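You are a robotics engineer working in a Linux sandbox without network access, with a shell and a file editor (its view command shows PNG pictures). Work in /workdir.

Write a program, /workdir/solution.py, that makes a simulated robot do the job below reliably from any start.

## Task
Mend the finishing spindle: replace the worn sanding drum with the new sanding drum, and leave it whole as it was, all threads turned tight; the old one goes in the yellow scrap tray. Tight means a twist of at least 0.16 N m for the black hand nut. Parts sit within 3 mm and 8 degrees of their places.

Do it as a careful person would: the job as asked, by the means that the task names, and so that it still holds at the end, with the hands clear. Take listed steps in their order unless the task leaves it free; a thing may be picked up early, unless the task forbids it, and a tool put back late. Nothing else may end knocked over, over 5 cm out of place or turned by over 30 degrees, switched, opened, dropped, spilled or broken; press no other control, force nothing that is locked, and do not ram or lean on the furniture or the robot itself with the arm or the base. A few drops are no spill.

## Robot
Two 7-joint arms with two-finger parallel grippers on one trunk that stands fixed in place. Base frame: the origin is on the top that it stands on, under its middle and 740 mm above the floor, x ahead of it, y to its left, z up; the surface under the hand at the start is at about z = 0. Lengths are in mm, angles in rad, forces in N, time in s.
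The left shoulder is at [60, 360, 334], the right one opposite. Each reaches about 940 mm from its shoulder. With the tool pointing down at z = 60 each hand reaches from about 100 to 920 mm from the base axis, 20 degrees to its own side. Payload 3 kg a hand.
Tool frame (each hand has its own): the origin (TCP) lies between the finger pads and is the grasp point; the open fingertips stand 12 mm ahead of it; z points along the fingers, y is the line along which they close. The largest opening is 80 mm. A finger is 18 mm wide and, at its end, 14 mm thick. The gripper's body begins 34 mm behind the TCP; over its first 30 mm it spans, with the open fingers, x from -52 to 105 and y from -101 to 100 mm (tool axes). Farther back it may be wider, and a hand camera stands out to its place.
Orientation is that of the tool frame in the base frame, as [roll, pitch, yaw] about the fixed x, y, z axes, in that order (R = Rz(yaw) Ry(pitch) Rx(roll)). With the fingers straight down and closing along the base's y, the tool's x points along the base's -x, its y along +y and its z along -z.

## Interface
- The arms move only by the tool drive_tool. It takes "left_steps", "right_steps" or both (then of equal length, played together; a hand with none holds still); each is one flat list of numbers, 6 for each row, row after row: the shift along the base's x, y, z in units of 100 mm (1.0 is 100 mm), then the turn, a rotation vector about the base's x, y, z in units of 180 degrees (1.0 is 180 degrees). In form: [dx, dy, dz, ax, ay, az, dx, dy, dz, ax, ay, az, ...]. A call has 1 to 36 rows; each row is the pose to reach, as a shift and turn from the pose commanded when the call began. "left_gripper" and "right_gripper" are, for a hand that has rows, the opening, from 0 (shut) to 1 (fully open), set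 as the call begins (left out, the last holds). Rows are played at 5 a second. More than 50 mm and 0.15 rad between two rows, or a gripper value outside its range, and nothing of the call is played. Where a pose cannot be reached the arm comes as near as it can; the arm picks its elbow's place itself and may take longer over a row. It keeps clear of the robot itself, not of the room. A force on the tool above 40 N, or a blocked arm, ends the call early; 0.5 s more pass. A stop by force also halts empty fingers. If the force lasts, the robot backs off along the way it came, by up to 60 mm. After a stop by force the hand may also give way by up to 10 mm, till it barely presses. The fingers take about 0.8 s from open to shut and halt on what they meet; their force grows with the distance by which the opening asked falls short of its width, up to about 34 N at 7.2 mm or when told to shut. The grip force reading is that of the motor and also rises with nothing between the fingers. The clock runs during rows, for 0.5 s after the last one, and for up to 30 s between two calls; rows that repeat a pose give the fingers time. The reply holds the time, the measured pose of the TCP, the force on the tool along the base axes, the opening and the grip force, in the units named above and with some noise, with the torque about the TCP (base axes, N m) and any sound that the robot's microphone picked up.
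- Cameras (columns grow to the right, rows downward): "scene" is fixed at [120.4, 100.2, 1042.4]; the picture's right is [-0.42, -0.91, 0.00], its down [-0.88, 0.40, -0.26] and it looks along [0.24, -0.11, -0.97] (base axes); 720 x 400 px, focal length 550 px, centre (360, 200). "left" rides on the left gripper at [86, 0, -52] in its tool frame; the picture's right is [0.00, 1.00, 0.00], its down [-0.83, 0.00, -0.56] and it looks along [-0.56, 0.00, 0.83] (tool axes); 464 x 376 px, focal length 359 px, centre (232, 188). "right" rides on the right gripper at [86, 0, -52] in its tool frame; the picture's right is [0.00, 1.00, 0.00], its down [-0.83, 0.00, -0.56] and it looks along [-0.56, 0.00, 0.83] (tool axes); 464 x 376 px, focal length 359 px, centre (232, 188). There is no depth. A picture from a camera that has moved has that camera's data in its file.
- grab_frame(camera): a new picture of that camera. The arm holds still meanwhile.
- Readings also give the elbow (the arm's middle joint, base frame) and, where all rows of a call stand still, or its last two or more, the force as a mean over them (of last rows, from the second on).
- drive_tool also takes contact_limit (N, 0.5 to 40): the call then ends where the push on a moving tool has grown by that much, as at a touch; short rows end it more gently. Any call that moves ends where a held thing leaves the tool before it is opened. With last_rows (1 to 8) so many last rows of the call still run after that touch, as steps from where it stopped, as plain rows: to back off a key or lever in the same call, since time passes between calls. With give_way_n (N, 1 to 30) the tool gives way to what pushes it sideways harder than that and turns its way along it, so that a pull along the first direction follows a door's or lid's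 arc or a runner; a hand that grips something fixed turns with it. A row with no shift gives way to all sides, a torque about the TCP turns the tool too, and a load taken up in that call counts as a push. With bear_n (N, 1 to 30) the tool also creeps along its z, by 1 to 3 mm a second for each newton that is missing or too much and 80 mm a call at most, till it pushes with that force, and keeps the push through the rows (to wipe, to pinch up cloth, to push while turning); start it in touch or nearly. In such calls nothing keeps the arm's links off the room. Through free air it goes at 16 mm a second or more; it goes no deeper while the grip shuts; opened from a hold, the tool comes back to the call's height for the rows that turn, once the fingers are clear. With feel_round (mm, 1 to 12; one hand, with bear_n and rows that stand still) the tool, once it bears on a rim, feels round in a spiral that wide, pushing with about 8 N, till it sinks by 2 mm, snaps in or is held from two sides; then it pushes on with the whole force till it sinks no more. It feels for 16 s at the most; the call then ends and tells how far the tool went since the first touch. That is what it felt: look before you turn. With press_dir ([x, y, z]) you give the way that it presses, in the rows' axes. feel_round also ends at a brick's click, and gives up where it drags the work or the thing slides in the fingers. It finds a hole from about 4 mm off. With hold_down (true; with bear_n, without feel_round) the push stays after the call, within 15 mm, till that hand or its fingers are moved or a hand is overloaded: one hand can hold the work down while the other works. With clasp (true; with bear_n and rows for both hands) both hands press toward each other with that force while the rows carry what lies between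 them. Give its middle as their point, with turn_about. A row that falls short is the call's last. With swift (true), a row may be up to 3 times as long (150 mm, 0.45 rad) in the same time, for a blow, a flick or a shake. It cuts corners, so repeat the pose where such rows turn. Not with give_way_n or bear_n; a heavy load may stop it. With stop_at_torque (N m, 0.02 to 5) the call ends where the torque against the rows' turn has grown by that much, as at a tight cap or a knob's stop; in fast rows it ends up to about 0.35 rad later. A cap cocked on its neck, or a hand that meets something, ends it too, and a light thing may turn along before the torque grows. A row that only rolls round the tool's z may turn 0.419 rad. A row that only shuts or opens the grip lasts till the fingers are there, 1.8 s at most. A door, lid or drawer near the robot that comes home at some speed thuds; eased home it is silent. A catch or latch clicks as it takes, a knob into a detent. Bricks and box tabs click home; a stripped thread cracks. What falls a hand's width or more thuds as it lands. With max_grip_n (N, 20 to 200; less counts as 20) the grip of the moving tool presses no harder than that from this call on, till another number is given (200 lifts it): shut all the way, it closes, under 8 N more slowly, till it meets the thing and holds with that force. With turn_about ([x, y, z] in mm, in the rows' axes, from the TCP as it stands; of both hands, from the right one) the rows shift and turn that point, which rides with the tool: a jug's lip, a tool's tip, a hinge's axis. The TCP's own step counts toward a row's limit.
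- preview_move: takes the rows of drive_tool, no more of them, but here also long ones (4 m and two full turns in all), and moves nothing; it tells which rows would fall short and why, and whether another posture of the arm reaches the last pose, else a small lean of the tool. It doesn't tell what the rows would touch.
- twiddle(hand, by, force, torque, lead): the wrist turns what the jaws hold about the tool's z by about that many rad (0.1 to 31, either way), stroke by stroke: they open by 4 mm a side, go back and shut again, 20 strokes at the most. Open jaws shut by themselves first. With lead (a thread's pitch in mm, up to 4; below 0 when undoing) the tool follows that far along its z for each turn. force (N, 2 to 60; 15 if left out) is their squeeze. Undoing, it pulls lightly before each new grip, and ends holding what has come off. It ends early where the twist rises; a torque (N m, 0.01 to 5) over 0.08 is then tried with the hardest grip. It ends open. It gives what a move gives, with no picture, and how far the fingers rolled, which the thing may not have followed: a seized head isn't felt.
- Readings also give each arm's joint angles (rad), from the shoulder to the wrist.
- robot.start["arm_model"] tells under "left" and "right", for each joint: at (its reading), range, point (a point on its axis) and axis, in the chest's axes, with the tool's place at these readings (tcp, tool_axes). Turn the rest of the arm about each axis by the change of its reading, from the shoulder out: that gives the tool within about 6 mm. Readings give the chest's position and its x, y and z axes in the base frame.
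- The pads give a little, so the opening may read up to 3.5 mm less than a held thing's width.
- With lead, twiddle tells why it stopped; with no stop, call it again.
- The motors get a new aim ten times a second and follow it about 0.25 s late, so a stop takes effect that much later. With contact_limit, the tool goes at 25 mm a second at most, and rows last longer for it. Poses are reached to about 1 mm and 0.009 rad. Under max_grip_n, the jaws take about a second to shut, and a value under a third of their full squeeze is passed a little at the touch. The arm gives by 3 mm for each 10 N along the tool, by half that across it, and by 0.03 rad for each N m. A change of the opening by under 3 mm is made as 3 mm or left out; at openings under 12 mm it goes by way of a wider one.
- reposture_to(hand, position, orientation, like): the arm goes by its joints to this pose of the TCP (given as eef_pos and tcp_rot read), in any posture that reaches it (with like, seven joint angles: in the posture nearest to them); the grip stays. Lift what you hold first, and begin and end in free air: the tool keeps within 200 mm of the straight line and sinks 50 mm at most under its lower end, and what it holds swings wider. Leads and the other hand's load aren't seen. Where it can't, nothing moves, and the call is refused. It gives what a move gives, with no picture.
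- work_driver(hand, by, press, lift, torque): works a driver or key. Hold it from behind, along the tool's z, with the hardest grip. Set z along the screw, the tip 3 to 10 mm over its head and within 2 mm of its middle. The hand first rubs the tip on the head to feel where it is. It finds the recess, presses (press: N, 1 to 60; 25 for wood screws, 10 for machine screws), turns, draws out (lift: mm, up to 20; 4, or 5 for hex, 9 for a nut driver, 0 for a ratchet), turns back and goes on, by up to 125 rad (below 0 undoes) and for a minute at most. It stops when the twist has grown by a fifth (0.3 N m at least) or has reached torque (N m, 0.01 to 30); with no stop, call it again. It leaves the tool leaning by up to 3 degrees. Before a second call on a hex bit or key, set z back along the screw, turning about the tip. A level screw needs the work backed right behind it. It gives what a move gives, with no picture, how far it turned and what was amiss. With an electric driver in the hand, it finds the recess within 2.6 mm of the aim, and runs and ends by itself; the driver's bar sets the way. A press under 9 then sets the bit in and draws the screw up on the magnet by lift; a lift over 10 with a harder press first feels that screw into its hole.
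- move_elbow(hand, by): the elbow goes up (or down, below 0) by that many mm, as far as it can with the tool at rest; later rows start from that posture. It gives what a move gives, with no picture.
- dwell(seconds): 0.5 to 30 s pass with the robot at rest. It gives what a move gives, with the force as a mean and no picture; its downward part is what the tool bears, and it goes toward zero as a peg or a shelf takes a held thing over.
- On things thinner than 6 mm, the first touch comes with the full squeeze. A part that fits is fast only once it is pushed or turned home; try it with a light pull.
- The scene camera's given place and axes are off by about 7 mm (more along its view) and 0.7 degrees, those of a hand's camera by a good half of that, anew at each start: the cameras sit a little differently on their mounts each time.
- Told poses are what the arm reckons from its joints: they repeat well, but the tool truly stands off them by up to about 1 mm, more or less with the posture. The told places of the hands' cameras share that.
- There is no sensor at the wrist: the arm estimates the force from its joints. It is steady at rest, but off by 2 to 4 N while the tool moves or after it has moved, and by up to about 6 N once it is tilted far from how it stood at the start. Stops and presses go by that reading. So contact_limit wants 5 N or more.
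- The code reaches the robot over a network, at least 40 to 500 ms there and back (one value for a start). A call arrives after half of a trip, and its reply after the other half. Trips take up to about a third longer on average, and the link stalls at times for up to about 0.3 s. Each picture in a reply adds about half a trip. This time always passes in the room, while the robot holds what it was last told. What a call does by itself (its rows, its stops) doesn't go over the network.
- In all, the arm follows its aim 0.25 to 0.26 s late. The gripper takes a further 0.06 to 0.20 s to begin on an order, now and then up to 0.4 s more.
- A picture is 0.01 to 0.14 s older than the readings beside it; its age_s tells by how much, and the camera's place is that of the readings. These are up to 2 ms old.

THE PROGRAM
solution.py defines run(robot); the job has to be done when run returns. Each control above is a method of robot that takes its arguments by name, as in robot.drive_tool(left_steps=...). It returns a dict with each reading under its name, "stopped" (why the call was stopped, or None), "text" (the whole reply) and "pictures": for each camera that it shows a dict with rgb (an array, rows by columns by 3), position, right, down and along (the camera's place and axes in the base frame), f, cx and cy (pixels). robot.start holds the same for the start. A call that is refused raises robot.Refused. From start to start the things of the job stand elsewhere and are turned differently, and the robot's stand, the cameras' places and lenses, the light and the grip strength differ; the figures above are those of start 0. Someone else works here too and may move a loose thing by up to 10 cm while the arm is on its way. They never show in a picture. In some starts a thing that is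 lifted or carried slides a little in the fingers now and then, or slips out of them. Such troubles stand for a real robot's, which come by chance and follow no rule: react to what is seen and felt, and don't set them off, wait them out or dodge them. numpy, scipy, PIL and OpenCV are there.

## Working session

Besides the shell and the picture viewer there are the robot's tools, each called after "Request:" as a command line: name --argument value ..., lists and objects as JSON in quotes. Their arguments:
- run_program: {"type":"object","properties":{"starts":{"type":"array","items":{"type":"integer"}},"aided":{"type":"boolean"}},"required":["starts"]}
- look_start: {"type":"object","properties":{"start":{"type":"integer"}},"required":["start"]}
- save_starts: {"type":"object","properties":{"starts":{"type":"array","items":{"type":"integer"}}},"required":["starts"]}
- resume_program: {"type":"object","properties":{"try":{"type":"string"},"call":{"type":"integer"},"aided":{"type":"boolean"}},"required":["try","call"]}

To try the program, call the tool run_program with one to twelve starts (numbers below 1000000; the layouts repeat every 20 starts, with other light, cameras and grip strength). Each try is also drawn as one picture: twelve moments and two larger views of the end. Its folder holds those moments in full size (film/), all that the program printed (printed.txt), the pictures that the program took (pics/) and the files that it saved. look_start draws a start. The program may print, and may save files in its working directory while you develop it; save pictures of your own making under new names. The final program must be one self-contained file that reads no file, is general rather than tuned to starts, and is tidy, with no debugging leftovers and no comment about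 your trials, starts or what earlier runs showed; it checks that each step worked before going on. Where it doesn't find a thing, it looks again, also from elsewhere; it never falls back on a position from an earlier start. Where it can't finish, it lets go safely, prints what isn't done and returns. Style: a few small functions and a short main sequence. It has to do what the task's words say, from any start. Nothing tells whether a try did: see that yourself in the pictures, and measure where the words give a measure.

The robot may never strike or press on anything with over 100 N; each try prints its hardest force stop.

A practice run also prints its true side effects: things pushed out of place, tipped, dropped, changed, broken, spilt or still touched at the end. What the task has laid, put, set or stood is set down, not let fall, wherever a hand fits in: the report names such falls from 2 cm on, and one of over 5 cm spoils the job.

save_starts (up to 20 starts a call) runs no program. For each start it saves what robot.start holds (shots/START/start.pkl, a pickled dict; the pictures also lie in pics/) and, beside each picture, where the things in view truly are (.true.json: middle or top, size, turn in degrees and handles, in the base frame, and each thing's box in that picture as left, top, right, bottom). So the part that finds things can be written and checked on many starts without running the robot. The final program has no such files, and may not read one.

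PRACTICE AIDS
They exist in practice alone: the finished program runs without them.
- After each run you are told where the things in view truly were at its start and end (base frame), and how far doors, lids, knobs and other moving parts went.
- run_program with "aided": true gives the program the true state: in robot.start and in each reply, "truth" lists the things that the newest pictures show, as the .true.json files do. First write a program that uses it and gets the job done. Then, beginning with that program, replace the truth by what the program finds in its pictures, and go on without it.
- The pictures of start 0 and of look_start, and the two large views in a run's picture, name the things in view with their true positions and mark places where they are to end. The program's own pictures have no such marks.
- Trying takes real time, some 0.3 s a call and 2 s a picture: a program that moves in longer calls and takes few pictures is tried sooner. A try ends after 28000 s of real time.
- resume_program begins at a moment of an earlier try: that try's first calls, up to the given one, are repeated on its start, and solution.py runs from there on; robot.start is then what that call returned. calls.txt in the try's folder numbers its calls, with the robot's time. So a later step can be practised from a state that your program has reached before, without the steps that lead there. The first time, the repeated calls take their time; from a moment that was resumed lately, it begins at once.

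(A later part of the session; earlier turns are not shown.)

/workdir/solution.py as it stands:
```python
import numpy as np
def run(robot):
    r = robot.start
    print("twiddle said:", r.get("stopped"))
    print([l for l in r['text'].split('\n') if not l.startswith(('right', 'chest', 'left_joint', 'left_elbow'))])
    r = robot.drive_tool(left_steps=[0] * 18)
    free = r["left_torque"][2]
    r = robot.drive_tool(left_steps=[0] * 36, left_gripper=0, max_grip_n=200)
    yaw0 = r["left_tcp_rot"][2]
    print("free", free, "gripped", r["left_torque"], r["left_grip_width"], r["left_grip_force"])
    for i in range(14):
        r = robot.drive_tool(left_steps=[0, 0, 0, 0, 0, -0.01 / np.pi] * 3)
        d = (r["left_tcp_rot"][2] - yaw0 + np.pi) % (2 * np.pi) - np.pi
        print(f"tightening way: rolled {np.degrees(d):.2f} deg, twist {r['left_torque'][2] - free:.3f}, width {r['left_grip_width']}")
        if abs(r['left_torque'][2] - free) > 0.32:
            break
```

Request:
resume_program --try "069_start2017" --call 389

```text
start 2017: the program ran to its end; ended at 1053 s after 4 calls; force stops 0; side effects: spindle nut is still touched; picture: runs/071_start2017/film.png
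truly, at the start (base frame, mm): new sanding drum middle [184.0, -216.0, 29.0], turned -35.0 degrees; polishing brush wheel middle [320.0, -40.0, 104.0], turned -90.0 degrees; steel flange middle [320.0, -40.0, 126.0], turned -90.0 degrees; black hand nut middle [320.0, -40.0, 141.0], turned -90.0 degrees; worn sanding drum middle [320.0, -40.0, 55.0], turned -90.0 degrees; scrap tray top [375.0, -215.0, 16.0], turned -90.0 degrees; yellow scrap tray middle [375.0, -215.0, 25.0], turned -90.0 degrees; orange buffing cloth middle [436.0, -469.0, 15.0], its own corners [[385.0, -449.0, 1.0], [322.0, -502.0, 12.0], [536.0, -437.0, 1.0], [494.0, -368.0, 1.0]], 30% lying open; spindle leaflet middle [578.0, -45.0, 133.0], turned -89.0 degrees; spindle stand middle [320.0, -40.0, 77.0], turned -90.0 degrees; spindle board middle [320.0, -40.0, 6.0], turned -90.0 degrees
truly, at the end (base frame, mm): new sanding drum middle [320.0, -40.0, 55.0], turned -46.0 degrees; polishing brush wheel middle [320.0, -40.0, 104.0], turned -90.0 degrees; steel flange middle [320.0, -40.0, 126.0], turned -90.0 degrees; black hand nut middle [320.0, -40.0, 141.0], turned 18.0 degrees; worn sanding drum middle [377.0, -216.0, 33.0], turned -86.0 degrees; scrap tray top [375.0, -215.0, 16.0], turned -90.0 degrees; spindle stand middle [320.0, -40.0, 77.0], turned -90.0 degrees; spindle board middle [320.0, -40.0, 6.0], turned -90.0 degrees; yellow scrap tray middle [375.0, -215.0, 25.0], turned -90.0 degrees; spindle leaflet middle [578.0, -45.0, 133.0], turned -89.0 degrees; orange buffing cloth middle [436.0, -469.0, 15.0], its own corners [[385.0, -449.0, 1.0], [322.0, -502.0, 12.0], [536.0, -437.0, 1.0], [494.0, -368.0, 1.0]], 30% lying open
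twiddle said: the twist at the wrist rose to the torque asked for
['time: 1047.3', 'left_eef_pos: [319.5, -39.9, 147.6]', 'left_tcp_rot: [-3.137, 0.003, -0.862]', 'left_wrist_force: [0.9, -0.9, 1.0]', 'left_mean force: [0.87, -0.79, 1.03]', 'left_torque: [0.01, -0.12, -0.1]', 'left_grip_width: 56.8', 'left_grip_force: 0.1', 'fingers rolled: 5.637', 'strokes: 4', 'stopped: the twist at the wrist rose to the torque asked for']
free -0.1 gripped [0.0, -0.12, -0.1] 34.8 34.1
tightening way: rolled -0.11 deg, twist 0.240, width 34.8
tightening way: rolled -0.23 deg, twist 0.530, width 34.8
```

```bash
cd /workdir && cp dev/sol.py solution.py && cmp solution.py runs/069_start2019/solution.py && cmp solution.py runs/068_start2000/solution.py && python -m py_compile solution.py && echo "restored, identical to the tested program" && cat runs/068_*/printed.txt runs/069_*/printed.txt | sort | uniq -c && grep -c slipped runs/068_*/printed.txt runs/069_*/printed.txt | grep -v ':0'
```

```text
restored, identical to the tested program
     20 The new drum is fitted, the nut is tight and the worn drum is in the scrap tray.
      2 brush wheel: it slipped out of the fingers; trying again
      3 flange: it slipped out of the fingers; trying again
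      1 hand nut: it slipped out of the fingers; trying again
      1 hand nut: it was not where it had been; trying again
      5 new drum: it slipped out of the fingers; trying again
      2 new drum: it was not where it had been; trying again
      1 new drum: the left hand met something; trying again
      3 spacer: it slipped out of the fingers; trying again
      2 worn drum: it slipped out of the fingers; trying again
runs/068_start2001/printed.txt:2
runs/068_start2003/printed.txt:6
runs/068_start2007/printed.txt:2
runs/068_start2008/printed.txt:1
runs/069_start2011/printed.txt:3
runs/069_start2013/printed.txt:2
```

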